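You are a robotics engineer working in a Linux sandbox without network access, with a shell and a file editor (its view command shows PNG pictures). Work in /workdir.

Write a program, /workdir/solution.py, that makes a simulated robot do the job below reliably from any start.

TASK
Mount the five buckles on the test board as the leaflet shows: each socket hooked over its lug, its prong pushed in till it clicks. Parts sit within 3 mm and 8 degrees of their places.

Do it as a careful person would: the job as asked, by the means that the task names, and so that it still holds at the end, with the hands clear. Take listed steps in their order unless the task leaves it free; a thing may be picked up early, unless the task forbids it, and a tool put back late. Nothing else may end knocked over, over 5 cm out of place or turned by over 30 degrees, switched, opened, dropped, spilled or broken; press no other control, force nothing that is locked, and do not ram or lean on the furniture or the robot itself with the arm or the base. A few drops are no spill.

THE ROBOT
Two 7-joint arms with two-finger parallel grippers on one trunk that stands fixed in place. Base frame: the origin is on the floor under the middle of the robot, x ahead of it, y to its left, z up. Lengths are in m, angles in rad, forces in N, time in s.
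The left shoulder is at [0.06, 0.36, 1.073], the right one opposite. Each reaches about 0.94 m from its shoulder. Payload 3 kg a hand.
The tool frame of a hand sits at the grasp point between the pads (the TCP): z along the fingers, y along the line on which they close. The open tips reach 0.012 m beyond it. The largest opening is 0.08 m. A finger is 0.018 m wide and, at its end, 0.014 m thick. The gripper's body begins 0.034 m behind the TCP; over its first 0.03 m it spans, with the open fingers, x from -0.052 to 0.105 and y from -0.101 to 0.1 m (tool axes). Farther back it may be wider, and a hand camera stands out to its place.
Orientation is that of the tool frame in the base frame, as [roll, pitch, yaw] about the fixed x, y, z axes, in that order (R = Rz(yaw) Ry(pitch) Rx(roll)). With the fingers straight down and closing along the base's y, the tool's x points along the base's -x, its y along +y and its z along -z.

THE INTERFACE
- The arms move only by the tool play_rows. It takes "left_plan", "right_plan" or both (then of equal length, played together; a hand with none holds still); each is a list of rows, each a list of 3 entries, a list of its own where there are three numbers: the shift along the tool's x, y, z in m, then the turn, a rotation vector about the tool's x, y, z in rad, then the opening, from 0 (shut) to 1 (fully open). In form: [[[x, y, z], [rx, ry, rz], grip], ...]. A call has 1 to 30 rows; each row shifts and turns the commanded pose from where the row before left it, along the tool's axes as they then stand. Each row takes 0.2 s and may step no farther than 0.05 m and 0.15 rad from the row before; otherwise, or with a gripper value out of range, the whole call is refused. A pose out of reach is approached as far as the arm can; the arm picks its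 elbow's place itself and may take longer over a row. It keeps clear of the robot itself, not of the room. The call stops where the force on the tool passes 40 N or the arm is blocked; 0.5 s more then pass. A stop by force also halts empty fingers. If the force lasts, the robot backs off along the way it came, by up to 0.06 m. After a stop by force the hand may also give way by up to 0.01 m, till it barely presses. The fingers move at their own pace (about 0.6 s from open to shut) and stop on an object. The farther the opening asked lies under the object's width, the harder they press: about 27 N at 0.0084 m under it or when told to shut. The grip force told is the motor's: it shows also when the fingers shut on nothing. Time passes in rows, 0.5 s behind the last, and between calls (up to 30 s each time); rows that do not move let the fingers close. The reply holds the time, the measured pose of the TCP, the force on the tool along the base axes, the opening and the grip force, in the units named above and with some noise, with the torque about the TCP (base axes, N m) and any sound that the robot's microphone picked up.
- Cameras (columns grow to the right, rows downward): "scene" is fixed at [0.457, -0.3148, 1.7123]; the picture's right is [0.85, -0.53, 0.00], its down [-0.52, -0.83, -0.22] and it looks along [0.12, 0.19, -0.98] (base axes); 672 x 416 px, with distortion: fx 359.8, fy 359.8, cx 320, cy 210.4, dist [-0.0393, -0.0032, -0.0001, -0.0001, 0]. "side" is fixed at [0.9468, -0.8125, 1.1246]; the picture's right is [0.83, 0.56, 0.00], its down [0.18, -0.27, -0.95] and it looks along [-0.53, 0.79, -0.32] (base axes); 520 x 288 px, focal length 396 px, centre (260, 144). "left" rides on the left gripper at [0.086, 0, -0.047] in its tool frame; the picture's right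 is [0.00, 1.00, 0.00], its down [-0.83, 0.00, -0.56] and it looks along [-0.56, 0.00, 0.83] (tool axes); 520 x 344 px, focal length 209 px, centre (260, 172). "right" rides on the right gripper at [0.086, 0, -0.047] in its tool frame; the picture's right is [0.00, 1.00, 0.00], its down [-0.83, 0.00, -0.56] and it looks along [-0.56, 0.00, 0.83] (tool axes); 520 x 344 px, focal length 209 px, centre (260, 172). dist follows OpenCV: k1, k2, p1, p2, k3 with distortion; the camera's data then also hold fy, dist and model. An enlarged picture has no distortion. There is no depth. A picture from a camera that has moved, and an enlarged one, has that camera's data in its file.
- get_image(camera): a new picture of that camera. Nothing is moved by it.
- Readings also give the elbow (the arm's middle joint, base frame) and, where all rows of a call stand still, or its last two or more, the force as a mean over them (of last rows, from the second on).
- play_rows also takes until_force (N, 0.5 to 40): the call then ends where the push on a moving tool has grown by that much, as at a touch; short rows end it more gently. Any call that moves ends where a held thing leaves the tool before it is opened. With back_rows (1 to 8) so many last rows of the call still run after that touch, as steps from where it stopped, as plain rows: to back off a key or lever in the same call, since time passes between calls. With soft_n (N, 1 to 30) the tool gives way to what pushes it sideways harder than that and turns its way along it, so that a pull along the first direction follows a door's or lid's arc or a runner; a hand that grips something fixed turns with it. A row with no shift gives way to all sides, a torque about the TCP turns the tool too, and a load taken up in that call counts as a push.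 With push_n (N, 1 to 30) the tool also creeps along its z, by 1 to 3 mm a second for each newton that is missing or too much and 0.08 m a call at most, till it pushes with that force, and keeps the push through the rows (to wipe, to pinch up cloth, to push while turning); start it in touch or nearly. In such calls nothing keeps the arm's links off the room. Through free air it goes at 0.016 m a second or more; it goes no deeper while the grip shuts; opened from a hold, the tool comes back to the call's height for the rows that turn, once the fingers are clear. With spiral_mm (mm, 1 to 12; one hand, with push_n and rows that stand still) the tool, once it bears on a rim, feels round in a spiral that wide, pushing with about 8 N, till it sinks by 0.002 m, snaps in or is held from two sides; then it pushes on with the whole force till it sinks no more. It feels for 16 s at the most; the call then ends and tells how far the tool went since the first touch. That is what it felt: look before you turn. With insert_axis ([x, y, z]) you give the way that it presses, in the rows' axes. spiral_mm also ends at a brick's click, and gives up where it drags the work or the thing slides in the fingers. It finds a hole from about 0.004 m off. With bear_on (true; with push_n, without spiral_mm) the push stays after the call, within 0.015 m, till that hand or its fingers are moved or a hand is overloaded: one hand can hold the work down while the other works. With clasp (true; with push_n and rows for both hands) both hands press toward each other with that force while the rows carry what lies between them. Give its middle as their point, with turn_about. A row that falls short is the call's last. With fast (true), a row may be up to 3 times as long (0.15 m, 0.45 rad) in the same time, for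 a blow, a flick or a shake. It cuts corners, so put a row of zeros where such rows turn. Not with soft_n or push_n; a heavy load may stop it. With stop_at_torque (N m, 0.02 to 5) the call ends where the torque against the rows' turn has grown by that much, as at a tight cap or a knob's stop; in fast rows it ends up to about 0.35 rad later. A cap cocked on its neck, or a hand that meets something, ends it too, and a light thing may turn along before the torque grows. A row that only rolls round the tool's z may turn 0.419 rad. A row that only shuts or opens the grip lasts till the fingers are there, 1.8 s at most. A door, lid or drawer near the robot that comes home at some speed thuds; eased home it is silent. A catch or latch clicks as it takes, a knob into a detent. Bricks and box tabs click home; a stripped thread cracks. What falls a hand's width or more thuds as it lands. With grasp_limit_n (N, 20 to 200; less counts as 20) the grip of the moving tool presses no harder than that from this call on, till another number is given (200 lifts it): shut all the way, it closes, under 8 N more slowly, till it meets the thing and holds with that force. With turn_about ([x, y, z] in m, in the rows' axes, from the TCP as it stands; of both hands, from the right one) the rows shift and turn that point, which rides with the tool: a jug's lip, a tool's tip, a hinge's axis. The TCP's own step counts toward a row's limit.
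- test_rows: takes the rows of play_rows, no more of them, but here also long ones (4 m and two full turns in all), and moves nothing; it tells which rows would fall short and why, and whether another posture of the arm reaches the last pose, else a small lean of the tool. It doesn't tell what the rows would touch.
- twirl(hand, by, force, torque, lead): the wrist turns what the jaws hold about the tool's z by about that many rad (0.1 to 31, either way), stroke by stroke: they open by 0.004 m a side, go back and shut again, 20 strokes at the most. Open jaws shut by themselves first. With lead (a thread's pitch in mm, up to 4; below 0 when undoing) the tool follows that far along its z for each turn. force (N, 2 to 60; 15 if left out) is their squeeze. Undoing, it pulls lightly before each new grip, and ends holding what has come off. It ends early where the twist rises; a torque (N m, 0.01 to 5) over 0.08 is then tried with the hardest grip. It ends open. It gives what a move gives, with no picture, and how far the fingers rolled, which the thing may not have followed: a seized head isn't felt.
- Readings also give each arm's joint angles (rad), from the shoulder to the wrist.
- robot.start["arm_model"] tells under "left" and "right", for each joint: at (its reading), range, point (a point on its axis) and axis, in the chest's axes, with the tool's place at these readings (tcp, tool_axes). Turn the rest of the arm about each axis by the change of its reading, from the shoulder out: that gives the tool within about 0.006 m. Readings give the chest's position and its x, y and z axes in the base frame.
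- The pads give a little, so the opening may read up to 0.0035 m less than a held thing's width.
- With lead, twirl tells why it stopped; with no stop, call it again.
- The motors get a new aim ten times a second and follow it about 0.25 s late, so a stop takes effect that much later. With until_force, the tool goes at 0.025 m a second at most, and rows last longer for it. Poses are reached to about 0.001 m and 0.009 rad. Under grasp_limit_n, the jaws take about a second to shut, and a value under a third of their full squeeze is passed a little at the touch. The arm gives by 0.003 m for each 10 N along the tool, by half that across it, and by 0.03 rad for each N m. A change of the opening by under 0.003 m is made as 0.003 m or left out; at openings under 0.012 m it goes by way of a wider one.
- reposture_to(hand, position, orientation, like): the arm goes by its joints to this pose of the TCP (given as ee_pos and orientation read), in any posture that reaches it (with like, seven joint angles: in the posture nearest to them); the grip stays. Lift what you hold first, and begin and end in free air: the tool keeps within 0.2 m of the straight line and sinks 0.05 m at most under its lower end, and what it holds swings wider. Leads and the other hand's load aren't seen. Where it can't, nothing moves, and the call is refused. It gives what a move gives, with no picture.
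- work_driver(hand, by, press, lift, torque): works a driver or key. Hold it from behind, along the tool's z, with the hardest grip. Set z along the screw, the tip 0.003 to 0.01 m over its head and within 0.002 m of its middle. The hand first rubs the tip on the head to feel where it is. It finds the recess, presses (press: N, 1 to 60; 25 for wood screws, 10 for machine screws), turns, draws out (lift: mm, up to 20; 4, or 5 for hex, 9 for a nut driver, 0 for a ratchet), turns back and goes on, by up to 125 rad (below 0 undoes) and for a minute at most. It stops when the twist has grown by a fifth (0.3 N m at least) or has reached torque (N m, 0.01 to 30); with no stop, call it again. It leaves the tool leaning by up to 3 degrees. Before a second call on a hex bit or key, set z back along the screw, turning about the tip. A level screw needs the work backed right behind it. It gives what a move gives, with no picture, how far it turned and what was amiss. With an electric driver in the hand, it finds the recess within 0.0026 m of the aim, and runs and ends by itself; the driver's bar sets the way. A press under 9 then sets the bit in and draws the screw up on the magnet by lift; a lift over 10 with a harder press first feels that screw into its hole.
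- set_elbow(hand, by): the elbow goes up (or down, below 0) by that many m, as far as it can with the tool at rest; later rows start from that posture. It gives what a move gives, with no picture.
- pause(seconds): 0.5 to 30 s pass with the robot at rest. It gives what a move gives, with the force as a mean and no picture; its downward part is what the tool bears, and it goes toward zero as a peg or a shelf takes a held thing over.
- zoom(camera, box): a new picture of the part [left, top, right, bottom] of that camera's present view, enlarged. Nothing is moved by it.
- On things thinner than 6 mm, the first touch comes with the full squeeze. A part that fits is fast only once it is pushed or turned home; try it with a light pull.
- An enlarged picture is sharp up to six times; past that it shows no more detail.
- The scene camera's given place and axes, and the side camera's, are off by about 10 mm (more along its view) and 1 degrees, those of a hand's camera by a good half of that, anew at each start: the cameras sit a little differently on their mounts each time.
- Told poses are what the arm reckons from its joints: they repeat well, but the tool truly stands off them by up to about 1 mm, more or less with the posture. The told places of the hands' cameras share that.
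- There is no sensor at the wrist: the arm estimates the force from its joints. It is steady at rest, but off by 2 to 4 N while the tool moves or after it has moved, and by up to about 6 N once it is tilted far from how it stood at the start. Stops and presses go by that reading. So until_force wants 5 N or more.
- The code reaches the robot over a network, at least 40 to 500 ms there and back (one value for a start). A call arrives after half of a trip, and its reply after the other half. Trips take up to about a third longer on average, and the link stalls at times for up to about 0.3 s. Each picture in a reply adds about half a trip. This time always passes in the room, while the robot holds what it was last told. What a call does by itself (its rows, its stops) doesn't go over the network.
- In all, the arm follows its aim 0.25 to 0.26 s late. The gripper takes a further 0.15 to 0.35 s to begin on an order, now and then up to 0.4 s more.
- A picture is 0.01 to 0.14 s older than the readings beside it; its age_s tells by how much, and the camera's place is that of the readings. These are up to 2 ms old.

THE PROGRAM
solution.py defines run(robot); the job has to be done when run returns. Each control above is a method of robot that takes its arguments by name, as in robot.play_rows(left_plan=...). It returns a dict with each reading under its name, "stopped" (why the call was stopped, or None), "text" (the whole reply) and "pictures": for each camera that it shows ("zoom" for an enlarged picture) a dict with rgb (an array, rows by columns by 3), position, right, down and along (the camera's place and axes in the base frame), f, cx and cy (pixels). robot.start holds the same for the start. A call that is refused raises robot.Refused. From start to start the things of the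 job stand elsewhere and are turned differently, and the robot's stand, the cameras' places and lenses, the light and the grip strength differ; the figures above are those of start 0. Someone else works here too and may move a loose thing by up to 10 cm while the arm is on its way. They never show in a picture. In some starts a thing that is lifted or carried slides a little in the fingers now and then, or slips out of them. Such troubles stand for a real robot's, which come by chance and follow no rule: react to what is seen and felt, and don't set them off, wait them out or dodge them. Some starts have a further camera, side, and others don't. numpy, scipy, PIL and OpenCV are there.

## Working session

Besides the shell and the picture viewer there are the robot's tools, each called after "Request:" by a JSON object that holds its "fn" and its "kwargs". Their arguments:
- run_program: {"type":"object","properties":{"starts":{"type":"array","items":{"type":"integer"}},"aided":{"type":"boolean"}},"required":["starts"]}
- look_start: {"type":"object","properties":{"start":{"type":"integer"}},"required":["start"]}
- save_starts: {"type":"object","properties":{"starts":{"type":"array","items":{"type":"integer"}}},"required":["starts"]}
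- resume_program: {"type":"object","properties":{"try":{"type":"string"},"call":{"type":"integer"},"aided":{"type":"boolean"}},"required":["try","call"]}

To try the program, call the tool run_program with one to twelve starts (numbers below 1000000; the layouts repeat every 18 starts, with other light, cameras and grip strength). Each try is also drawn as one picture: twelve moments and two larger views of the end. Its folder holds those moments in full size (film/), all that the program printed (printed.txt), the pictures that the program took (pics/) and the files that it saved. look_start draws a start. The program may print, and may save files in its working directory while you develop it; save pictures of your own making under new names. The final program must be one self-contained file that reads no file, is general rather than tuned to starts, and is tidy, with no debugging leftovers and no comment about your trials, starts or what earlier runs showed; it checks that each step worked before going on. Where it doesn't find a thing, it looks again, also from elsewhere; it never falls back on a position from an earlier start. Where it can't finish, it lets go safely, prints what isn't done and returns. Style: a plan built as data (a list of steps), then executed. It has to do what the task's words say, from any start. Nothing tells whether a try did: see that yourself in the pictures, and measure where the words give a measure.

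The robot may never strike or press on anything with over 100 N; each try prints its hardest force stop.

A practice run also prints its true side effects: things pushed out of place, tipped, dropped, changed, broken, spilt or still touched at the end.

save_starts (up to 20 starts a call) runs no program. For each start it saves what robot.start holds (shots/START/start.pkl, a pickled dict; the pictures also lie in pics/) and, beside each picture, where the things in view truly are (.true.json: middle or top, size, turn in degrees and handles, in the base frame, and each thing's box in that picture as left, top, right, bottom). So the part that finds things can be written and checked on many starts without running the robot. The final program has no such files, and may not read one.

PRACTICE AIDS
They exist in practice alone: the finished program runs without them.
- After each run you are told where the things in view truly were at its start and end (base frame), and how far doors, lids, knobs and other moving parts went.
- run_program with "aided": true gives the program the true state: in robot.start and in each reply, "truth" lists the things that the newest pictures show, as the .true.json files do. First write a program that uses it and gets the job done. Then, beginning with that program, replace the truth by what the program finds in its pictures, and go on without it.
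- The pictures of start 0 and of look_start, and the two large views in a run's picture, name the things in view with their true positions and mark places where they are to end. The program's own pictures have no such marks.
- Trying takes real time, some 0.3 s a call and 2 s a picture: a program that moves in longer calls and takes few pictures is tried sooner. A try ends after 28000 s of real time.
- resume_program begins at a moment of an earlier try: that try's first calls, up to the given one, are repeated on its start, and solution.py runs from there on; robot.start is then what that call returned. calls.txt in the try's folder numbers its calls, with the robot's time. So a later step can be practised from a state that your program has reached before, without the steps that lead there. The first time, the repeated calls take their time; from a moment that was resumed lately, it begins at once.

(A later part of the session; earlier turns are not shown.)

```bash
cd /workdir && cat src/f_bench.py src/g_plan.py
```

```text
# ---------------------------------------------------------------------------
# The bench: where things are, and how the arms get about among them
# ---------------------------------------------------------------------------

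RECOGNISED, CONFIRMED = 0.62, 0.5
OVER_ALL = 0.30
CAUTION = 5 * MM

# Where a camera goes, in the board's frame, with the hand's heading and lean in degrees.
CALIBRATION_LOOKS = [((0, -0.11, 0.24), 0, 0), ((0.06, -0.1, 0.22), 35, -20), ((0, -0.06, 0.23), 0, -25),
                     ((-0.06, -0.1, 0.22), -35, -20), ((0, -0.19, 0.18), 0, 15)]
SURVEY_LOOKS = [((x, y, 0.385), 0, -18) for x, y in
                ((0, -0.2), (-0.22, -0.2), (-0.28, 0.04), (0, 0), (0.28, 0.02), (0.28, -0.22))]
SECOND_LOOKS = [((x, y, 0.385), 20, -5) for x, y in
                ((0.35, -0.12), (0.14, -0.12), (0.14, 0.05), (-0.14, 0.05), (-0.14, -0.12))]


class Bench:
    def __init__(self, robot):
        self.robot = robot
        self.arms = [Arm(robot, side) for side in ("left", "right")]
        self.arm = None
        self.board = self.clutter = None
        self.places = {}
        self.surveyed = False
        self.latched, self.passed = set(), set()
        self.mishaps = Counter()

    # What is where

    def is_at(self, part, place, shift, turn):
        """Whether a part is known to lie near a pose on the board."""
        if part not in self.places:
            return False
        distance, angle = apart(self.places[part], self.board @ place)
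        return distance < shift and angle < turn

    def hooked(self, colour):
        return self.is_at(SOCKETS[colour], SOCKETS[colour].seat, 3 * MM, 8 * DEG)

    def mounted(self, part):
        return self.hooked(part.colour) and (part.kind == "socket" or part.colour in self.latched)

    def corners(self, part):
        return carried(self.places[part], part.shape.corners)

    def clearance(self, points, ignored=None):
        """The least level distance from these points to anything that is as high as they are."""
        heights = points[:, 2] - self.board[2, 3]
        if heights.min() < TABLE_Z + 1 * MM:
            return -1.0
        least = self.clutter.clearance(points) - CAUTION
        points = points[heights < (LUG_HEIGHT + 2) * MM]
        if not len(points):
            return least
        boxes = [(pose, part.shape.corners) for part, pose in self.places.items() if part is not ignored]
        for pose, corners in boxes + [(self.board, corners) for corners in (BOARD_PLATE, *LUGS)]:
            low, high = corners.min(0), corners.max(0)
            local = (points - pose[:3, 3]) @ pose[:3, :3]
            local = local[local[:, 2] < high[2] + 1.5 * MM, :2]
            gaps = np.maximum(np.maximum(low[:2] - local, local - high[:2]), 0)
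            least = min(least, np.hypot(*gaps.T).min(initial=1.0))
        return least

    # Getting about

    def home(self, arm):
        return tool_at(arm.shoulder + [0.32, 0, 0.08], -90 * DEG)

    def lifted(self, tool, height):
        """A tool pose, raised if need be to this height over the board."""
        return raised(tool, max(0.0, self.board[2, 3] + height - tool[2, 3]))

    def park(self):
        if self.arm:
            arm, self.arm = self.arm, None
            arm.travel([self.lifted(arm.pose, OVER_ALL), self.home(arm)])

    def use(self, arm):
        """Bring this arm to work and the other out of its way."""
        if arm is not self.arm:
            self.park()
            self.arm = arm
        if not arm.calibrated:
            self.calibrate()
        return arm

    def routes(self, start, goal):
        """Ways from one tool pose to another, the low and straight ones first."""
        def in_front(tool, line):
            return rigid(min(0.0, line - carried(inverse(self.board), tool[:3, 3])[1]) * self.board[:3, 1]) @ tool

        lowest = max(start[2, 3], goal[2, 3]) - self.board[2, 3]
        for height in [lowest] + [height for height in (0.08, 0.12, 0.17, 0.23, OVER_ALL) if height > lowest]:
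            first, last = self.lifted(start, height), self.lifted(goal, height)
            for line in (np.inf, 0.0, -0.08):
                yield [first, in_front(first, line), in_front(last, line), last, goal]

    def go(self, goal, load=np.zeros((0, 3))):
        """Take the working hand, with a load at these points of its frame, to a pose in free air."""
        arm = self.arm
        points = np.vstack([hand_points(arm.jaws), load])

        def passable(tool):
            at_an_end = any(np.linalg.norm((tool - end)[:2, 3]) + 0.1 * apart(tool, end)[1] < 20 * MM
                            for end in (arm.pose, goal))
            return arm.slack(tool) > 0 and (at_an_end or self.clearance(carried(tool, points)) > 4 * MM)

        for stations in self.routes(arm.pose, goal):
            if all(passable(tool) for tool in arm.path(stations)):
                return arm.travel(stations)
        raise Trouble(f"there is no clear way for the {arm.side} hand")

    def look_from(self, eye, heading, lean, over=OVER_ALL):
        """A picture from a place that is given in the board's frame and reached at the height `over`."""
        arm = self.arm
        goal = arm.viewpoint(carried(self.board, eye), yaw_of(self.board) + heading * DEG, lean * DEG)
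        arm.travel([self.lifted(arm.pose, over), self.lifted(goal, over), goal])
        arm.settle()
        return arm.look()

    # Finding things

    def first_pictures(self):
        """Pictures that may show the board: those at hand, then new ones from other places."""
        yield from self.robot.start["pictures"].values()
        height, width = np.shape(self.robot.start["pictures"]["scene"]["rgb"])[:2]
        for left, top in itertools.product((1, 0, 2), repeat=2):
            box = [left * width // 4, top * height // 4, (left + 2) * width // 4, (top + 2) * height // 4]
            yield self.robot.zoom(camera="scene", box=box)["pictures"]["zoom"]
        for arm in self.arms:
            for swing in (0, 35 * DEG, -35 * DEG):
                place = arm.shoulder + [0.42 * np.cos(swing), 0.42 * np.sin(swing), 0.03]
                arm.travel([tool_at(place, swing - 90 * DEG, -10 * DEG)])
                yield self.robot.get_image(camera=arm.side)["pictures"][arm.side]
            arm.travel([self.home(arm)])

    def find_board(self):
        """Clear the view, find the board, and set the nearer arm to work on it."""
        self.arm = None
        for arm in self.arms:
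            home = self.home(arm)
            arm.travel([raised(arm.pose, max(0.0, home[2, 3] - arm.pose[2, 3])), home])
        for picture in self.first_pictures():
            if marks := find_marks(View(picture)):
                self.board = marks[0]
                for arm in self.arms:
                    arm.travel([self.home(arm)])
                self.use(min(self.arms, key=lambda arm: np.linalg.norm(arm.shoulder - self.board[:3, 3])))
                return
        raise Trouble("the board is nowhere to be seen")

    def calibrate(self):
        """Learn from the board how the working hand's camera sits on its mount."""
        arm = self.arm
        first, *others = CALIBRATION_LOOKS
        views = [self.look_from(*first)] + [self.look_from(*look, over=0.13) for look in others]
        for view, part in itertools.product(views, self.places):
            view.hide(self.corners(part))
        board, fix, support = calibrate(views) or (None, None, 0)
        if support < RECOGNISED:
            raise Trouble(f"the {arm.side} camera does not make out the board")
        if any(other.calibrated for other in self.arms):
            arm.frame = self.board @ inverse(board)
        else:
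            self.board = board
        arm.fix, arm.calibrated = fix, True

    def check_board(self, view):
        """Follow the board if a picture shows that it has been moved."""
        marks = find_marks(view)
        if marks and np.linalg.norm((marks[0] - self.board)[:2, 3]) > 3 * MM:
            guess = level([*marks[0][:2, 3], self.board[2, 3]], yaw_of(marks[0]))
            before, now = (fit(BOARD, [view], pose, [5 * MM, 5 * MM, 0], [0, 0, 2 * DEG], 6 * MM)
                           for pose in (self.board, guess))
            found = max(before, now, key=lambda option: option.support)
            if found.support > CONFIRMED and apart(found.pose, self.board)[0] > 2.5 * MM:
                self.places = {part: found.pose @ inverse(self.board) @ pose
                               for part, pose in self.places.items() if self.mounted(part)}
                self.board = found.pose

    def close_up(self, corners, margin, subjects=()):
        """An enlarged picture in which the mounted parts, but for the subjects, are left out."""
        view = self.arm.look(corners, margin)
        for part in self.places:
            if self.mounted(part) and part not in subjects:
                view.hide(self.corners(part))
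        return view

    def recognise(self, view):
        """Find out which of the missing parts a picture shows, by a closer look at each patch of colour."""
        for part in self.places:
            view.hide(self.corners(part))
        for colour in STRAP:
            for spot in colour_spots(view, self.board, colour):
                missing = [part for part in PARTS if part.colour == colour and part not in self.places]
                if missing:
                    close = self.close_up([spot], 0.75 * PRONGS[colour].size[0] + 12 * MM)
                    fits = {part: fit_anyhow(part.shape, close, spot) for part in missing}
                    part = max(fits, key=lambda part: fits[part].support)
                    if fits[part].support > RECOGNISED:
                        self.places[part] = fits[part].pose

    def survey(self):
        """Look the table over afresh: the board, the loose parts and whatever is in the way."""
        if not any(arm.calibrated for arm in self.arms):
            self.find_board()
        self.use(min(self.arms, key=lambda arm: np.linalg.norm(arm.shoulder - self.board[:3, 3])))
        self.places = {part: pose for part, pose in self.places.items() if self.mounted(part)}
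        self.arm.jaws = FULL_OPENING
        views = []
        for look in SURVEY_LOOKS + SECOND_LOOKS:
            if look in SECOND_LOOKS and len(self.places) == len(PARTS):
                break
            views.append(self.look_from(*look))
            if len(views) == 1:
                self.check_board(views[0])
            self.recognise(copy.deepcopy(views[-1]))
        kit = [self.corners(part) for part in self.places] + [carried(self.board, BOARD_PLATE)]
        self.clutter = Clutter(self.board, views, kit)
        self.surveyed = True

    def confirm(self, part):
        """Measure a part from close by; gives whether it lay just where it was thought to."""
        before = self.places[part]
        view = self.close_up(self.corners(part), 12 * MM, [part])
        found = fit_lying(part.shape, view, before, 12 * MM, 15 * DEG)
        if found.support < RECOGNISED:
            del self.places[part]
            raise Trouble(f"the {part.name} is not where it was")
        self.places[part] = found.pose
        distance, angle = apart(before, found.pose)
        return distance < 2.5 * MM and angle < 3 * DEG
# ---------------------------------------------------------------------------
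# Choosing how to take a part, or how to slide it to where it can be taken
# ---------------------------------------------------------------------------

# `hold` is the tool's pose in the part's frame. With a `goal`, shut fingertips slide the part there.
Approach = namedtuple("Approach", "arm hold jaws goal")

TIP_GAP = 2.5 * MM
LOOK_BACK = 75 * MM
CARRY_HEIGHT = 32 * MM

# Headings and leans of the hand in degrees. Mounting needs the jaws on a part's sides and the camera behind it.
MOUNTING_GRIPS = [(0, lean) for lean in (0, 10, 18)]
ALL_GRIPS = list(itertools.product((0, 90, -90, 180), (0, 10, 18, -12, -25)))
PRESSES = list(itertools.product(range(-180, 180, 15), (0, 18, -20, -35)))


def grip_hold(part, heading, lean):
    """The hold that sets the pads low on a part's sides or, if the heading is crosswise, on its ends."""
    spot = part.waist if abs(np.cos(heading)) > 0.5 else part.shape.middle[1]
    height = TIP_GAP + FINGER_END * np.cos(lean) + FINGER_HALF_WIDTH * abs(np.sin(lean))
    return level((0, spot, 0), heading) @ tool_at((0, -9 * MM * np.sin(lean), height), 0, lean)


def press_hold(part, heading, lean):
    """The hold that sets the lowest edge of the shut fingertips on a part's back."""
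    edge = shifted(np.sign(lean) * FINGER_HALF_WIDTH, 0, FINGER_END)
    return tool_at((0, part.back, part.shape.top * MM), heading, lean) @ inverse(edge)


def span(part, hold):
    """How wide a part is between the jaws."""
    return abs(hold[:3, 1]) @ part.size


def way_in(tool):
    """The pose from which a hand looks at its work, the pose just over it, and the pose at it."""
    return tool @ shifted(z=-LOOK_BACK), raised(tool, 18 * MM), tool


def room_for(bench, part, tools, jaws):
    return min(bench.clearance(carried(tool, hand_points(jaws)), part) for tool in tools)


def choose_grip(bench, part, pose, mounting, spare=0.0):
    """The best way to take a part from this pose to its seat, or else to its lane; or None."""
    needed = 1.5 * MM * (1 + min(bench.mishaps[part], 3)) + spare
    goal = bench.board @ (part.seat if mounting else part.lane)
    options = []
    for arm, (heading, lean) in itertools.product(bench.arms, MOUNTING_GRIPS if mounting else ALL_GRIPS):
        hold = grip_hold(part, heading * DEG, lean * DEG)
        taking, leaving = way_in(pose @ hold), way_in(goal @ hold)
        if all(arm.can_reach(tool, 3 * MM + spare) for tool in taking) and \
                all(arm.can_reach(tool, 10 * MM) for tool in leaving):
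            strain = max(0.0, 1 - min(arm.slack(tool) for tool in taking + leaving) / (30 * MM))
            cost = abs(lean) / 18 + 5 * bool(heading) + 4 * strain + 2 * (arm is not bench.arm)
            options.append((cost, arm, hold, taking if mounting else taking + leaving))
    for _, arm, hold, tools in sorted(options, key=lambda option: option[0]):
        for play in (9 * MM, 5 * MM):
            if all(room_for(bench, part, [tool], span(part, hold) + play) > needed for tool in tools):
                return Approach(arm, hold, span(part, hold) + play, None)
    return None


def slides_freely(bench, part, poses):
    """Whether a part can slide through these poses without meeting anything or leaving its ground."""
    low, high = part.shape.corners.min(0), part.shape.corners.max(0)
    body = box_points((low[0], high[0]), (low[1], high[1]), (5 * MM, 5 * MM), 4 * MM)[::2]
    at_end = carried(poses[-1], part.shape.corners)
    if poses[0][2, 3] > bench.board[2, 3] + TABLE_Z / 2:
        supported = (abs(carried(inverse(bench.board), at_end)[:, :2]) < np.multiply(BOARD_HALF, MM)).all()
    else:
        supported = bench.clutter.inside_edge(at_end) > 8 * MM
    at_first = bench.clearance(carried(poses[0], body), part)
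    return supported and all(
        bench.clearance(carried(pose, body), part) > min(4 * MM, at_first + 0.5 * MM * (count - 1))
        for count, pose in enumerate(poses) if count)


def choose_slide(bench, part, pose):
    """The shortest straight slide after which a part can be taken; or None."""
    presses = []
    for arm, (heading, lean) in itertools.product(bench.arms, PRESSES):
        hold = press_hold(part, heading * DEG, lean * DEG)
        tools = way_in(pose @ hold)
        if all(arm.can_reach(tool, 5 * MM) for tool in tools):
            room = room_for(bench, part, tools, 0.0)
            if room > 2 * MM:
                cost = abs(lean) / 30 + abs(heading) / 180 + 2 * (arm is not bench.arm)
                presses.append((cost - 2 * min(room, arm.slack(tools[-1]), 20 * MM) / (20 * MM), arm, hold))
    presses.sort(key=lambda press: press[0])
    for distance, bearing in itertools.product((12, 24, 36, 50, 70, 95, 125, 160, 200), range(0, 360, 15)):
        goal = rigid(distance * MM * np.array([np.cos(bearing * DEG), np.sin(bearing * DEG), 0])) @ pose
        poses = [pose] + between(pose, goal, 6 * MM, 1)
        if not (presses and slides_freely(bench, part, poses) and choose_grip(bench, part, goal, False, 5 * MM)):
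            continue
        for _, arm, hold in presses:
            tools = [stage @ hold for stage in poses[::-2]] + [way_in(goal @ hold)[0]]
            if all(arm.can_reach(tool, 5 * MM) for tool in tools) and room_for(bench, part, tools, 0.0) > 2 * MM:
                return Approach(arm, hold, 0.0, goal)
    return None
```

```bash
cd /workdir && cat src/h_steps.py
```

```text
# ---------------------------------------------------------------------------
# The steps
# ---------------------------------------------------------------------------

TOUCH, JAM, HARDEST_PUSH = 6, 11, 31
LUG_TRIALS = MM * np.array([(0, 0), (0, 1.7), (0, -1.7), (1.7, 0), (-1.7, 0), (0, 3.2), (0, -3.2)])


def draw_back(bench, part, pose):
    """Lift the hand off a part that should now lie in a pose, and see how it lies."""
    arm = bench.arm
    bench.places[part] = pose
    look = way_in(arm.pose)[0]
    arm.move(raised(arm.pose, 22 * MM), 6 * MM)
    arm.travel([look])
    bench.confirm(part)


def slide(bench, part, approach):
    """Press lightly on a part with the shut fingertips and slide it to its goal."""
    arm, pose = approach.arm, bench.places[part]
    _, over, tool = way_in(pose @ approach.hold)
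    arm.travel([over])
    arm.lower(raised(tool, 5 * MM), 4 * MM, JAM)
    if arm.stopped or abs(arm.lower(raised(tool, -5 * MM), 1 * MM, TOUCH) - 5 * MM) > 4 * MM:
        raise Trouble(f"the fingertips did not find the {part.name}")
    start = arm.pose
    pressed = raised(start, -2 * MM)
    arm.follow([pressed] + between(pressed, approach.goal @ inverse(pose) @ pressed, 4 * MM, 1), until_force=2 * JAM)
    draw_back(bench, part, shifted(*(arm.pose - start)[:2, 3]) @ pose)


def grip(bench, part, mounting):
    """Shut the jaws on a part, after sliding it clear if need be; gives its pose in the tool's frame."""
    for _ in range(8):
        pose = bench.places[part]
        approach = choose_grip(bench, part, pose, mounting)
        if not approach and not mounting:
            approach = choose_slide(bench, part, pose)
        if not approach:
            raise Trouble(f"the {part.name} cannot be got at")
        arm = bench.use(approach.arm)
        arm.jaws = approach.jaws
        bench.go(way_in(pose @ approach.hold)[0])
        arm.settle()
        if not bench.confirm(part):
            continue
        if approach.goal is not None:
            slide(bench, part, approach)
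            continue
        _, over, tool = way_in(bench.places[part] @ approach.hold)
        arm.travel([over])
        if arm.lower(tool, 3 * MM, TOUCH + 2) > 2.5 * MM:
            raise Trouble(f"something is in the way of the fingers at the {part.name}")
        arm.set_jaws(0.0)
        shortfall = span(part, approach.hold) - arm.opening
        if not -1.5 * MM < shortfall < 9 * MM:
            raise Trouble(f"the jaws missed the {part.name}")
        # Taken by its ends, a prong is shoved forward till a pad meets its middle tine.
        return inverse(arm.pose) @ bench.places[part] @ shifted(y=abs(approach.hold[1, 1]) * shortfall / 2)
    raise Trouble(f"the {part.name} does not stay where it can be taken")


def carry(bench, part, held, pose):
    """Lift a gripped part and bring it over a pose on the board."""
    arm = bench.arm
    bench.places.pop(part, None)
    goal = raised(pose @ inverse(held), CARRY_HEIGHT)
    arm.move(raised(arm.pose, goal[2, 3] - arm.pose[2, 3]), 10 * MM)
    if arm.stopped:
        raise Trouble(f"the {part.name} did not come up")
    bench.go(goal, carried(held, part.shape.corners))


def in_hand(bench, part, held):
    """Where a part sits in the jaws now, given where it sat before."""
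    arm = bench.arm
    arm.settle()
    if arm.opening < part.size[0] / 2:
        raise Trouble(f"the {part.name} has slipped out of the jaws")
    view = arm.look(carried(arm.pose @ held, part.shape.corners), 8 * MM)
    found = fit_held(part.shape, view, arm.pose, held)
    return inverse(arm.pose) @ found.pose if found.support > CONFIRMED else held


def can_level(bench, held, pose):
    """Whether the hand can set a part down level in a pose, given how it holds it."""
    tool = pose @ inverse(held)
    return bench.arm.can_reach(tool) and bench.clearance(carried(tool, HAND_BODY)) > -CAUTION


def release(bench, part, pose):
    bench.arm.set_jaws(bench.arm.opening + 9 * MM)
    draw_back(bench, part, pose)


def set_down(bench, part, held):
    """Carry a gripped part to its lane and lay it down there."""
    arm, lane = bench.arm, bench.board @ part.lane
    carry(bench, part, held, lane)
    seen = in_hand(bench, part, held)
    tool = lane @ inverse(seen if can_level(bench, seen, lane) else held)
    arm.travel([raised(tool, CARRY_HEIGHT)])
    arm.lower(raised(tool, 6 * MM), 3 * MM, TOUCH)
    if not arm.stopped:
        arm.lower(raised(tool, -2 * MM), 1 * MM, TOUCH)
    release(bench, part, lane)


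def lay(bench, part):
    """Take a part whichever way it can be taken and lay it square in its lane."""
    set_down(bench, part, grip(bench, part, mounting=False))


def hook(bench, socket):
    """Lower a socket's slot over its lug, feeling round for it if need be."""
    seat = bench.board @ socket.seat
    held = seen = grip(bench, socket, mounting=True)
    arm = bench.arm
    carry(bench, socket, held, seat)
    for trial in LUG_TRIALS:
        seen = in_hand(bench, socket, seen)
        if not can_level(bench, seen, seat):
            break
        tool = seat @ shifted(*trial) @ inverse(seen)
        arm.move(raised(tool, CARRY_HEIGHT), 4 * MM)
        arm.move(raised(tool, (LUG_HEIGHT + 4) * MM), 3 * MM)
        arm.settle()
        down = raised(tool, -1 * MM)
        left = arm.lower(down, 1 * MM, TOUCH + 2)
        if 3.5 * MM < left < (LUG_HEIGHT - 1) * MM:
            left = arm.lower(raised(arm.pose, -left), 1 * MM, JAM)
        if left < 4 * MM:
            release(bench, socket, seat)
            return
        arm.move(raised(arm.pose, CARRY_HEIGHT - left), 4 * MM)
    set_down(bench, socket, held)


def press_home(arm, ahead):
    """Push harder, a little at a time, till the latch is heard, then take the push off again."""
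    at_rest = arm.force - (arm.force @ ahead) * ahead
    for _ in range(12):
        if arm.clicked() or -arm.force @ ahead > HARDEST_PUSH:
            break
        aside = arm.force - (arm.force @ ahead) * ahead - at_rest
        arm.follow([rigid(1.5 * MM * ahead + 0.1 * MM * aside) @ arm.pose])
    for _ in range(4):
        if -arm.force @ ahead < 3:
            break
        arm.move(rigid(0.25 * MM * (arm.force - at_rest)) @ arm.pose, 3 * MM)


def holds_a_pull(arm, ahead):
    arm.move(rigid(-8 * MM * ahead) @ arm.pose, 1 * MM, until_force=TOUCH)
    return bool(arm.stopped)


def push(bench, prong):
    """Slide a prong along the board into its socket till it clicks."""
    held = grip(bench, prong, mounting=True)
    arm = bench.arm
    mouth = level(bench.places[SOCKETS[prong.colour]][:3, 3], yaw_of(bench.board))
    ahead = mouth[:3, 1]

    def depth():
        return ((arm.pose @ held)[:3, 3] - mouth[:3, 3]) @ ahead

    def tool(at_depth):
        return mouth @ shifted(0, at_depth, -0.8 * MM) @ inverse(held)

    start, arm.heard = depth(), ""
    arm.move(tool(min(start + 2 * MM, 0.0)), 2 * MM, until_force=JAM)
    arm.move(tool(0.0), 2.5 * MM, until_force=JAM)
    if depth() < -4 * MM:
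        arm.move(tool(prong.lane[1, 3] - prong.seat[1, 3]), 3 * MM)
        raise Trouble(f"the {prong.name} catches on its socket")
    press_home(arm, ahead)
    if not (arm.clicked() or holds_a_pull(arm, ahead)):
        raise Trouble(f"the {prong.name} did not click")
    arm.set_jaws(arm.opening + 9 * MM)
    arm.move(raised(arm.pose, 22 * MM), 6 * MM)
    bench.places[prong] = mouth
    bench.latched.add(prong.colour)
    inspect(bench, prong)


def inspect(bench, prong):
    """See that a buckle is shut and on its lug."""
    colour, seat = prong.colour, bench.board @ prong.seat
    parts, shape = (SOCKETS[colour], prong), buckle_shape(colour)
    bench.go(way_in(seat @ tool_at((0, 5 * MM, 20 * MM), 0, 10 * DEG))[0])
    found = fit_lying(shape, bench.close_up(carried(seat, shape.corners), 6 * MM, parts), seat, 5 * MM, 8 * DEG)
    bench.places.update(dict.fromkeys(parts, found.pose))
    if found.support < CONFIRMED or not bench.hooked(colour):
        bench.latched.discard(colour)
        for part in parts:
            del bench.places[part]
        raise Trouble(f"the {colour} buckle is not as it should be")


def sign_off(bench, prong):
    inspect(bench, prong)
    bench.passed.add(prong.colour)


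def let_go(bench):
    """Set down whatever the working hand still holds, and lift the hand clear."""
    arm = bench.arm
    if not arm or not arm.calibrated:
        return
    arm.settle()
    if arm.jaws == 0 and arm.opening > 5 * MM:
        arm.lower(raised(arm.pose, bench.board[2, 3] + TABLE_Z + FINGER_END - arm.pose[2, 3]), 2 * MM, TOUCH)
        arm.set_jaws(arm.opening + 9 * MM)
    arm.move(bench.lifted(arm.pose, 0.08), 8 * MM)


# ---------------------------------------------------------------------------
# The plan
# ---------------------------------------------------------------------------

Step = namedtuple("Step", "task part action done")

LEAFLET_ORDER = ("green", "yellow", "red", "black", "blue")
TRIES = 10


def is_handy(bench, socket):
    """Whether a socket can go straight to its lug, or is there already."""
    return bench.mounted(socket) or (
        socket in bench.places and choose_grip(bench, socket, bench.places[socket], mounting=True) is not None)


def is_lined_up(bench, prong):
    """Whether a prong lies in line with its socket, before it or in it."""
    stages = [prong.lane] + between(prong.lane, prong.seat, 3 * MM, 1)
    return any(bench.is_at(prong, stage, 6 * MM, 12 * DEG) for stage in stages)


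def has_passed(bench, prong):
    return prong.colour in bench.passed


PLAN = [
    *(step for colour in LEAFLET_ORDER for step in (
        Step("lay it where the jaws have room", SOCKETS[colour], lay, is_handy),
        Step("hook it over its lug", SOCKETS[colour], hook, Bench.mounted))),
    *(step for colour in LEAFLET_ORDER for step in (
        Step("lay it before its socket", PRONGS[colour], lay, is_lined_up),
        Step("push it in till it clicks", PRONGS[colour], push, Bench.mounted))),
    *(Step("see that its buckle still holds", PRONGS[colour], sign_off, has_passed) for colour in STRAP)]


def next_step(bench, tries):
    """The first step that is still to do, leaving out a buckle for which a step has run out of tries."""
    given_up = set()
    for step in PLAN:
        if step.part.colour not in given_up and not step.done(bench, step.part):
            if tries[step] < TRIES:
                return step
            given_up.add(step.part.colour)
    return None


def perform(bench, step):
    """Do a step, unless a fresh look at the table shows that another is due."""
    if bench.surveyed and step.part in bench.places:
        step.action(bench, step.part)
    else:
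        bench.survey()
        if step.part not in bench.places:
            raise Trouble("it is nowhere to be seen")


def attempt(bench, label, action, *arguments):
    """Run an action and tell whether it got through."""
    try:
        action(bench, *arguments)
        return True
    except (Trouble, bench.robot.Refused) as trouble:
        print(f"{label}: {trouble}")
        return False


def run(robot):
    bench, tries = Bench(robot), Counter()
    while step := next_step(bench, tries):
        tries[step] += 1
        if not attempt(bench, f"{step.part.name}, {step.task}", perform, step):
            bench.mishaps[step.part] += 1
            bench.surveyed = False
            attempt(bench, "letting go", let_go)
    attempt(bench, "withdrawing", Bench.park)
    for step in PLAN:
        if not step.done(bench, step.part):
            print(f"Not done: {step.part.name}, {step.task}.")
```

```bash
cd /workdir && cat src/c_vision.py src/e_map.py
```

```text
# ---------------------------------------------------------------------------
# Pictures
# ---------------------------------------------------------------------------

# `support` is the share of a thing's edges that were found; `extent` counts edges that coincide only once.
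Fit = namedtuple("Fit", "pose support extent")


class View:
    """An undistorted picture with its camera, which truly stands at `frame` @ its told pose @ `fix`."""

    def __init__(self, picture, fix=np.eye(4), frame=np.eye(4)):
        self.rgb = np.asarray(picture["rgb"], np.float32)
        self.size = np.array(self.rgb.shape[1::-1])
        self.focal = picture["f"]
        self.centre = np.array([picture["cx"], picture["cy"]]) - 0.5
        axes = np.column_stack([picture["right"], picture["down"], picture["along"]])
        self.told = frame @ rigid(picture["position"], Rotation.from_matrix(axes).as_rotvec())
        self.camera = self.told @ fix
        self.hidden = np.zeros(self.rgb.shape[:2], np.uint8)

    def project(self, points, camera=None):
        seen = carried(inverse(self.camera if camera is None else camera), points)
        return self.centre + self.focal * seen[..., :2] / np.maximum(seen[..., 2:], 1e-3)

    def on_plane(self, pixels, height):
        """Where the rays through these pixels meet the level plane at this height."""
        flat = (np.atleast_2d(pixels) - self.centre) / self.focal
        rays = np.column_stack([flat, np.ones(len(flat))]) @ self.camera[:3, :3].T
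        eye = self.camera[:3, 3]
        return eye + rays * ((height - eye[2]) / np.minimum(rays[:, 2:], -1e-3))

    def scale_at(self, point):
        """Pixels to the metre near a point."""
        return self.focal / np.linalg.norm(point - self.camera[:3, 3])

    def outline(self, corners):
        """A mask of the part of the picture that a thing with these corners covers."""
        hull = cv2.convexHull(np.round(self.project(corners).clip(-1e4, 1e4)).astype(np.int32))
        return cv2.fillConvexPoly(np.zeros_like(self.hidden), hull, 1)

    def hide(self, corners):
        if carried(inverse(self.camera), corners)[:, 2].min() > 5 * MM:
            self.hidden |= self.outline(corners)

    def shows(self, pixels, border=3):
        inside = ((pixels > border) & (pixels < self.size - 1 - border)).all(-1)
        cells = np.round(pixels.clip(0, self.size - 1)).astype(int)
        return inside & (self.hidden[cells[..., 1], cells[..., 0]] == 0)


def sample(image, pixels, border=cv2.BORDER_REPLICATE):
    pixels = pixels.astype(np.float32)
    return cv2.remap(image, pixels[..., 0], pixels[..., 1], cv2.INTER_LINEAR, borderMode=border)


def shares(pixels, size):
    """Weights with which points that fall on the same spot of a picture count as one."""
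    _, spot, counts = np.unique(np.floor(pixels / size) @ [1, 1e5], return_inverse=True, return_counts=True)
    return 1 / counts[spot]


def find_edges(view, pixels, normals, reach):
    """Offset and strength of the best colour edge within `reach` pixels along each normal."""
    step = max(0.4, reach / 20)
    blur = max(0.9, reach / 8)
    offsets = np.arange(-np.ceil((reach + 2 * blur) / step), np.ceil((reach + 2 * blur) / step) + 1) * step
    lines = pixels[:, None] + offsets[:, None] * normals[:, None]
    along = normals[:, None, ::-1] * [1, -1]
    profiles = sum(sample(view.rgb, lines + k * along) for k in range(-2, 3)) / 5
    slopes = np.linalg.norm(gaussian_filter1d(profiles, blur / step, axis=1, order=1, mode="nearest"), axis=-1)
    before, here, after = slopes[:, :-2], slopes[:, 1:-1], slopes[:, 2:]
    offsets = offsets[1:-1]
    peaks = (here > before) & (here >= after) & (abs(offsets) <= reach)
    best = np.arange(len(pixels)), np.argmax(peaks * np.sqrt(here) * np.exp(-(offsets / reach) ** 2), axis=1)
    bend = np.minimum(before[best] - 2 * here[best] + after[best], -1e-6)
    nudge = (0.5 * (before[best] - after[best]) / bend).clip(-0.5, 0.5)
    return offsets[best[1]] + nudge * step, peaks[best] * here[best] * 2.5 * blur / step


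def match_edges(view, shape, pose, camera, reach):
    """Pair the visible edge points of a shape with edges in the picture."""
    points = carried(pose, shape.points)
    pixels = view.project(points, camera)
    chosen = np.flatnonzero(view.shows(pixels) & shape.visible_from(carried(inverse(pose), camera[:3, 3])))
    if not len(chosen):
        return shape.points[chosen], pixels[chosen], pixels[chosen], np.zeros(0)
    pixels = pixels[chosen]
    ahead = view.project(points[chosen] + 0.1 * MM * shape.tangents[chosen] @ pose[:3, :3].T, camera) - pixels
    normals = ahead[:, ::-1] * [1, -1] / np.linalg.norm(ahead, axis=1, keepdims=True).clip(1e-9)
    offsets, strengths = find_edges(view, pixels, normals, reach)
    weights = ((strengths - 4) / 16).clip(0, 1)
    return shape.points[chosen], pixels + offsets[:, None] * normals, normals, weights


def align(shape, views, place, spread, reach):
    """Find the numbers that lay a shape's edges on those in the pictures.

    `place` turns the numbers into the shape's pose and one camera pose for each view,
    `spread` tells how far each number is likely to be from zero, and `reach` how far off
    an edge may be at first. Also gives the support and the extent of the fit.
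    """
    spread = np.array(spread, float)
    numbers = np.zeros(len(spread))
    pose, _ = place(numbers)
    scales = [view.scale_at(carried(pose, shape.middle)) for view in views]
    widest = max(scales) * reach
    for shrink in [0.7 ** k for k in range(30) if widest * 0.7 ** k > 2] + [0, 0]:
        pose, cameras = place(numbers)
        reaches = [max(2.0, scale * reach * shrink) for scale in scales]
        matches = [match_edges(view, shape, pose, camera, width)
                   for view, camera, width in zip(views, cameras, reaches)]
        weights = np.concatenate([match[3] for match in matches])

        def misses(trial):
            pose, cameras = place(trial)
            return np.concatenate([
                ((view.project(carried(pose, points), camera) - pixels) * normals).sum(1) / width
                for view, camera, width, (points, pixels, normals, _) in zip(views, cameras, reaches, matches)])

        miss = misses(numbers)
        slopes = np.array([(misses(numbers + 0.01 * step) - miss) / 0.01 for step in np.diag(spread)]).T
        change = np.zeros(len(spread))
        for softness in (0.7, 0.4, 0.3):
            weighted = slopes.T * weights / (1 + ((miss + slopes @ change) / softness) ** 2)
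            change = -np.linalg.solve(weighted @ slopes + np.eye(len(spread)), weighted @ miss + numbers / spread)
        numbers = numbers + change * spread
    found = np.sqrt(weights) * (abs(misses(numbers)) < 0.6)
    once = np.concatenate([shares(match[1], 0.4 * MM * scale) for match, scale in zip(matches, scales)])
    return numbers, found.sum() / max(len(found), 40), found @ once / max(len(found), 40)


def fit(shape, views, guess, shift, turn, reach):
    """Refine a thing's pose; `shift` and `turn` tell how unsure the guess is about the thing's axes."""
    pivot = rigid(shape.middle)

    def place(numbers):
        return guess @ pivot @ rigid(numbers[:3], numbers[3:]) @ inverse(pivot), [view.camera for view in views]

    numbers, support, extent = align(shape, views, place, np.maximum([*shift, *turn], 1e-6), reach)
    return Fit(place(numbers)[0], support, extent)


def spaced(reach, step):
    """Values from -reach to reach, about a step apart, zero among them."""
    return np.linspace(-reach, reach, 1 + 2 * int(np.ceil(reach / step)))


def best_match(shape, view, guess, pivot, axis, shift, turn, step):
    """The pose at which a shape best meets a picture's edges, of those that a turn about one
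    of its axes through `pivot` and a slide across that axis give."""
    stride = step * view.scale_at(carried(guess, shape.middle))
    smooth = cv2.GaussianBlur(view.rgb, (0, 0), max(0.8, 0.43 * stride))
    across, down = (cv2.Sobel(smooth, -1, *order) for order in ((1, 0), (0, 1)))
    tensor = np.dstack([(across ** 2 - down ** 2).sum(-1), 2 * (across * down).sum(-1)])
    size = np.linalg.norm(tensor, axis=-1, keepdims=True)
    grain = tensor / (size + 3 * np.median(size) + 1e-6) * (view.hidden == 0)[..., None]
    seen = np.flatnonzero(shape.visible_from(carried(inverse(guess), view.camera[:3, 3])))
    seen = seen[::1 + len(seen) // 250]
    slides = np.array(list(itertools.product(spaced(shift, step), repeat=2)))
    slides = np.insert(slides, axis, 0, axis=1) @ guess[:3, :3].T
    best, most = guess, -np.inf
    for angle in spaced(turn, step / (16 * MM)):
        pose = guess @ rigid(pivot, angle * np.eye(3)[axis]) @ rigid(-pivot)
        points = carried(pose, shape.points[seen])
        ahead = view.project(points + 0.1 * MM * shape.tangents[seen] @ pose[:3, :3].T) - view.project(points)
        angles = 2 * np.arctan2(ahead[:, 0], -ahead[:, 1])
        found = sample(grain, view.project(points + slides[:, None]), cv2.BORDER_CONSTANT)
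        scores = (found[..., 0] * np.cos(angles) + found[..., 1] * np.sin(angles)) @ shares(view.project(points), stride)
        if scores.max() > most:
            best, most = rigid(slides[scores.argmax()]) @ pose, scores.max()
    return best


def fit_lying(shape, view, guess, shift, turn):
    """The pose of a thing that lies flat within `shift` and `turn` of a guess."""
    rough = best_match(shape, view, guess, shape.middle, 2, shift, turn, 0.7 * MM)
    return fit(shape, [view], rough, [2 * MM, 2 * MM, 0], [0, 0, 3 * DEG], 1.2 * MM)


def fit_anyhow(shape, view, spot):
    """The pose of a thing that lies flat near a spot, turned any way."""
    fits = []
    for quarter in range(4):
        guess = level(spot, quarter * 90 * DEG) @ shifted(y=-shape.middle[1])
        rough = best_match(shape, view, guess, shape.middle, 2, 12 * MM, 45 * DEG, 1.6 * MM)
        fits.append(fit_lying(shape, view, rough, 2 * MM, 4 * DEG))
    return max(fits, key=lambda found: found.support)


def fit_held(shape, view, tool, held):
    """The pose of a thing between the pads, where it may have slid and tipped since it was seen as `held`."""
    guess = tool @ held
    closing = np.argmax(abs(held[1, :3]))
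    pivot = np.array([*inverse(held)[:2, 3], shape.middle[2]])
    rough = best_match(shape, view, guess, pivot, closing, 9 * MM, 25 * DEG, 1.0 * MM)
    across = np.eye(3)[closing]
    stayed, slid = (fit(shape, [view], start, (2 - across) * MM, (1 + 3 * across) * DEG, 1.5 * MM)
                    for start in (guess, rough))
    return slid if slid.extent > stayed.extent + 0.03 else stayed


def chroma(rgb):
    """Redness and blueness as log ratios to green, and the log brightness."""
    logs = np.log(rgb + 8)
    return logs[..., 0] - logs[..., 1], logs[..., 2] - logs[..., 1], logs.mean(-1)


def colour_score(rgb, colour):
    """Above zero where a picture has one of the four bright colours."""
    red, blue, _ = chroma(rgb)
    if colour == "red":
        return np.minimum(red - 0.42, blue + 0.25)
    if colour == "yellow":
        return np.minimum(-blue - 0.68, 0.4 - red)
    if colour == "green":
        return np.minimum(-red - 0.24, -blue)
    return np.minimum(blue - 0.33, 0.02 - red)


def find_marks(view):
    """The board's pose from its row of colour marks, and the marks' pixels; or None."""
    colours = ("red", "yellow", "green", "blue")
    smooth = cv2.GaussianBlur(view.rgb, (0, 0), 0.7)
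    eye = view.camera[:3, 3]
    blobs = {}
    for colour in colours:
        _, _, stats, centres = cv2.connectedComponentsWithStats((colour_score(smooth, colour) > 0).astype(np.uint8))
        keep = 1 + np.flatnonzero(stats[1:, cv2.CC_STAT_AREA] >= 8)
        if not len(keep):
            return None
        spots, right, down = (view.on_plane(centres[keep] + step, eye[2] - 1) - eye for step in ((0, 0), (1, 0), (0, 1)))
        areas = stats[keep, cv2.CC_STAT_AREA] * abs(np.cross(right - spots, down - spots)[:, 2])
        blobs[colour] = spots, areas, centres[keep]
    best, least = None, 1.0
    span = (LUG_X["blue"] - LUG_X["red"]) * MM
    for first, last in itertools.product(blobs["red"][0], blobs["blue"][0]):
        drop = span / max(np.linalg.norm(last - first), 1e-6)
        if not 0.55 < eye[2] - drop < 0.95:
            continue
        cost, pixels = 0.0, []
        for colour in colours:
            spots, areas, centres = blobs[colour]
            due = first + (last - first) * (LUG_X[colour] - LUG_X["red"]) * MM / span
            area = (STRAP[colour] + 7) * (MARK_Y[1] - MARK_Y[0]) * MM ** 2
            costs = np.hypot(np.linalg.norm(spots - due, axis=1) * drop / (6 * MM),
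                             np.log(areas.clip(1e-12) * drop ** 2 / area) / 0.8)
            cost = max(cost, costs.min())
            pixels.append(centres[costs.argmin()])
        if cost < least:
            at_red = level(eye + first * drop, np.arctan2(*(last - first)[1::-1]))
            best, least = (at_red @ shifted(-LUG_X["red"] * MM, -np.mean(MARK_Y) * MM), np.array(pixels)), cost
    return best


def calibrate(views):
    """The board's pose and a hand camera's fix from views of the board; or None."""
    sightings = [(view, marks) for view in views if (marks := find_marks(view))]
    if len(sightings) < 3:
        return None
    marks = np.array([(x * MM, np.mean(MARK_Y) * MM, 0) for x in list(LUG_X.values())[:4]])
    spread = np.array([10 * MM] * 3 + [1 * DEG] * 3 + [30 * MM] * 3 + [5 * DEG])

    def unpack(numbers):
        return sightings[0][1][0] @ level(numbers[6:9], numbers[9]), rigid(numbers[:3], numbers[3:6])

    def misses(numbers):
        board, fix = unpack(numbers)
        return np.concatenate([(view.project(carried(board, marks), view.told @ fix) - pixels).ravel()
                               for view, (_, pixels) in sightings] + [0.5 * numbers / spread])

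    rough = least_squares(misses, np.zeros(10), x_scale=spread, loss="soft_l1").x

    def place(numbers):
        board, fix = unpack(rough + numbers)
        return board, [view.told @ fix for view in views]

    numbers, support, _ = align(BOARD, views, place, spread, 6 * MM)
    return (*unpack(rough + numbers), support)


# ---------------------------------------------------------------------------
# What else stands on the table
# ---------------------------------------------------------------------------

def table_colour(view, board):
    """A picture's redness, blueness and brightness, and those of the table top round the board."""
    layers = chroma(cv2.GaussianBlur(view.rgb, (0, 0), 0.6))
    spots = box_points((-0.26, 0.26), (-0.19, 0.1), (TABLE_Z, TABLE_Z), 5 * MM)
    spots = spots[(abs(spots[:, :2]) > np.add(BOARD_HALF, 15) * MM).any(1)]
    pixels = view.project(carried(board, spots))
    pixels = pixels[view.shows(pixels)]
    if len(pixels) < 200:
        return layers, np.full(3, np.nan)
    return layers, np.median(sample(np.dstack(layers), pixels[None])[0], axis=0)


def table_mask(view, board):
    """Where a picture shows the bare table top, in warm light or in cool."""
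    (red, blue, light), top = table_colour(view, board)
    warmth = 0.57 * (red - top[0]) - 0.82 * (blue - top[1])
    tint = 0.82 * (red - top[0]) + 0.57 * (blue - top[1])
    like = (warmth > -0.115) & (warmth < 0.26) & (abs(tint) < 0.07) & (light > top[2] - 1.3) & (view.hidden == 0)
    total, count = (cv2.blur(np.float32(layer), (41, 41)) for layer in (warmth * like, like))
    like &= (warmth + 0.07) * count > total
    return cv2.morphologyEx(like.astype(np.uint8), cv2.MORPH_OPEN, np.ones((3, 3)))


def colour_spots(view, board, colour):
    """The places, on the table or on the board, of patches that may be a part of this colour."""
    if colour == "black":
        (red, blue, light), top = table_colour(view, board)
        mask = (light < top[2] - 0.6) & (abs(red) < 0.25) & (abs(blue - 0.1) < 0.28)
    else:
        mask = colour_score(cv2.GaussianBlur(view.rgb, (0, 0), 0.6), colour) > 0
    mark = np.column_stack([oblong(STRAP[colour] + 13, MARK_Y[0] - 3, MARK_Y[1] + 3, LUG_X[colour]), np.zeros(4)])
    mask = mask & (view.hidden == 0) & (view.outline(carried(board, mark * MM)) == 0)
    mask = cv2.morphologyEx(mask.astype(np.uint8), cv2.MORPH_CLOSE, np.ones((3, 3)))
    open_ground = table_mask(view, board) | view.outline(carried(board, BOARD_PLATE))
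    count, labels, stats, centres = cv2.connectedComponentsWithStats(mask)
    spots, eye = [], view.camera[:3, 3]
    for label in range(1, count):
        spot = view.on_plane(centres[label], board[2, 3] + 6 * MM)[0]
        if (abs(carried(inverse(board), spot)[:2]) < np.multiply(BOARD_HALF, MM)).all():
            spot[2] = board[2, 3]
        else:
            spot = view.on_plane(centres[label], board[2, 3] + TABLE_Z + 6 * MM)[0] - [0, 0, 6 * MM]
        drop = eye[2] - spot[2]
        area = stats[label, cv2.CC_STAT_AREA] * (((spot - eye) @ view.camera[:3, 2]) ** 3 / drop / view.focal ** 2)
        if not 0.25 < area / np.prod(SOCKETS[colour].size[:2]) < 3:
            continue
        near, far = (cv2.dilate((labels == label).astype(np.uint8), np.ones((size, size))) for size in (7, 15))
        if open_ground[far > near].mean() > 0.3 and np.linalg.norm((spot - eye)[:2]) < drop:
            spots.append(spot)
    return spots


class Clutter:
    """A map of the room taken up by things other than the kit, in level layers.

    A cell counts as free once a camera has seen the table top through it,
    and so does a cell that has nothing under it to stand on.
    """

    CELL, LAYER, LAYERS = 4 * MM, 10 * MM, 29
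    CORNER, SIZE = (-0.5, -0.42), (270, 200)

    def __init__(self, board, views, known):
        """`known` holds the corners of the things that are to be left out."""
        self.origin = board @ shifted(*self.CORNER, TABLE_Z)
        masks = [table_mask(view, board) for view in views]
        seen = [sum(self.laid_out(mask, view, layer) for mask, view in zip(masks, views))
                for layer in range(self.LAYERS)]
        in_sight = sum(self.laid_out(1 - view.hidden, view, 0) for view in views)
        kit = np.zeros_like(in_sight)
        for corners in known:
            cv2.fillConvexPoly(kit, cv2.convexHull(np.round(self.cells(corners)[:, :2]).astype(np.int32)), 1)
        kit = cv2.dilate(kit, np.ones((5, 5)))
        top = self.table_top(((2 * seen[0] >= in_sight) & (seen[0] > 1)) | kit, board)
        self.to_edge = self.distances_from(1 - top)
        taken = cv2.morphologyEx(top & (seen[0] == 0) & (1 - kit), cv2.MORPH_OPEN, np.ones((2, 2)))
        over_feet = cv2.dilate(taken, np.ones((5, 5)))
        layers = [taken]
        for counts in seen[1:]:
            layers.append(cv2.dilate(layers[-1], np.ones((3, 3))) & over_feet & (counts == 0))
        self.distances = np.array([self.distances_from(layer) for layer in layers])

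    def cells(self, points):
        return carried(inverse(self.origin), points) / [self.CELL, self.CELL, self.LAYER]

    def laid_out(self, mask, view, layer):
        """A picture's mask as the camera sees it through one layer."""
        lens = np.array([[view.focal, 0, view.centre[0]], [0, view.focal, view.centre[1]], [0, 0, 1]])
        plane = (inverse(view.camera) @ raised(self.origin, layer * self.LAYER))[:3, [0, 1, 3]]
        plane = lens @ plane * [self.CELL, self.CELL, 1]
        depth = plane[2, 0] * np.arange(self.SIZE[0]) + plane[2, 1] * np.arange(self.SIZE[1])[:, None] + plane[2, 2]
        return cv2.warpPerspective(mask, plane, self.SIZE, flags=cv2.WARP_INVERSE_MAP | cv2.INTER_NEAREST) & (depth > 0)

    def table_top(self, bare, board):
        """The table's outline, taken to go on behind the board, where things hide it."""
        _, labels = cv2.connectedComponents(cv2.morphologyEx(bare, cv2.MORPH_OPEN, np.ones((5, 5))))
        column, row, _ = np.round(self.cells(board[:3, 3])).astype(int)
        rows, columns = np.nonzero(labels == labels[row, column])
        spots = np.int32([np.r_[columns, columns], np.r_[rows, np.full_like(rows, self.SIZE[1])]]).T
        return cv2.erode(cv2.fillConvexPoly(np.zeros_like(bare), cv2.convexHull(spots), 1), np.ones((3, 3)))

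    def distances_from(self, mask):
        return np.minimum(cv2.distanceTransform((mask == 0).astype(np.uint8), cv2.DIST_L2, 5), 100) * self.CELL

    def lookup(self, layers, points):
        cells = np.floor(self.cells(points) + [0.5, 0.5, 0]).astype(int)
        column, row, layer = cells.clip(0, np.array(layers.shape[::-1]) - 1).T
        return layers[layer, row, column][cells[:, 2] < self.LAYERS].min(initial=1.0)

    def clearance(self, points):
        return self.lookup(self.distances, points) - self.CELL / 2

    def inside_edge(self, points):
        return self.lookup(self.to_edge[None], points)
```

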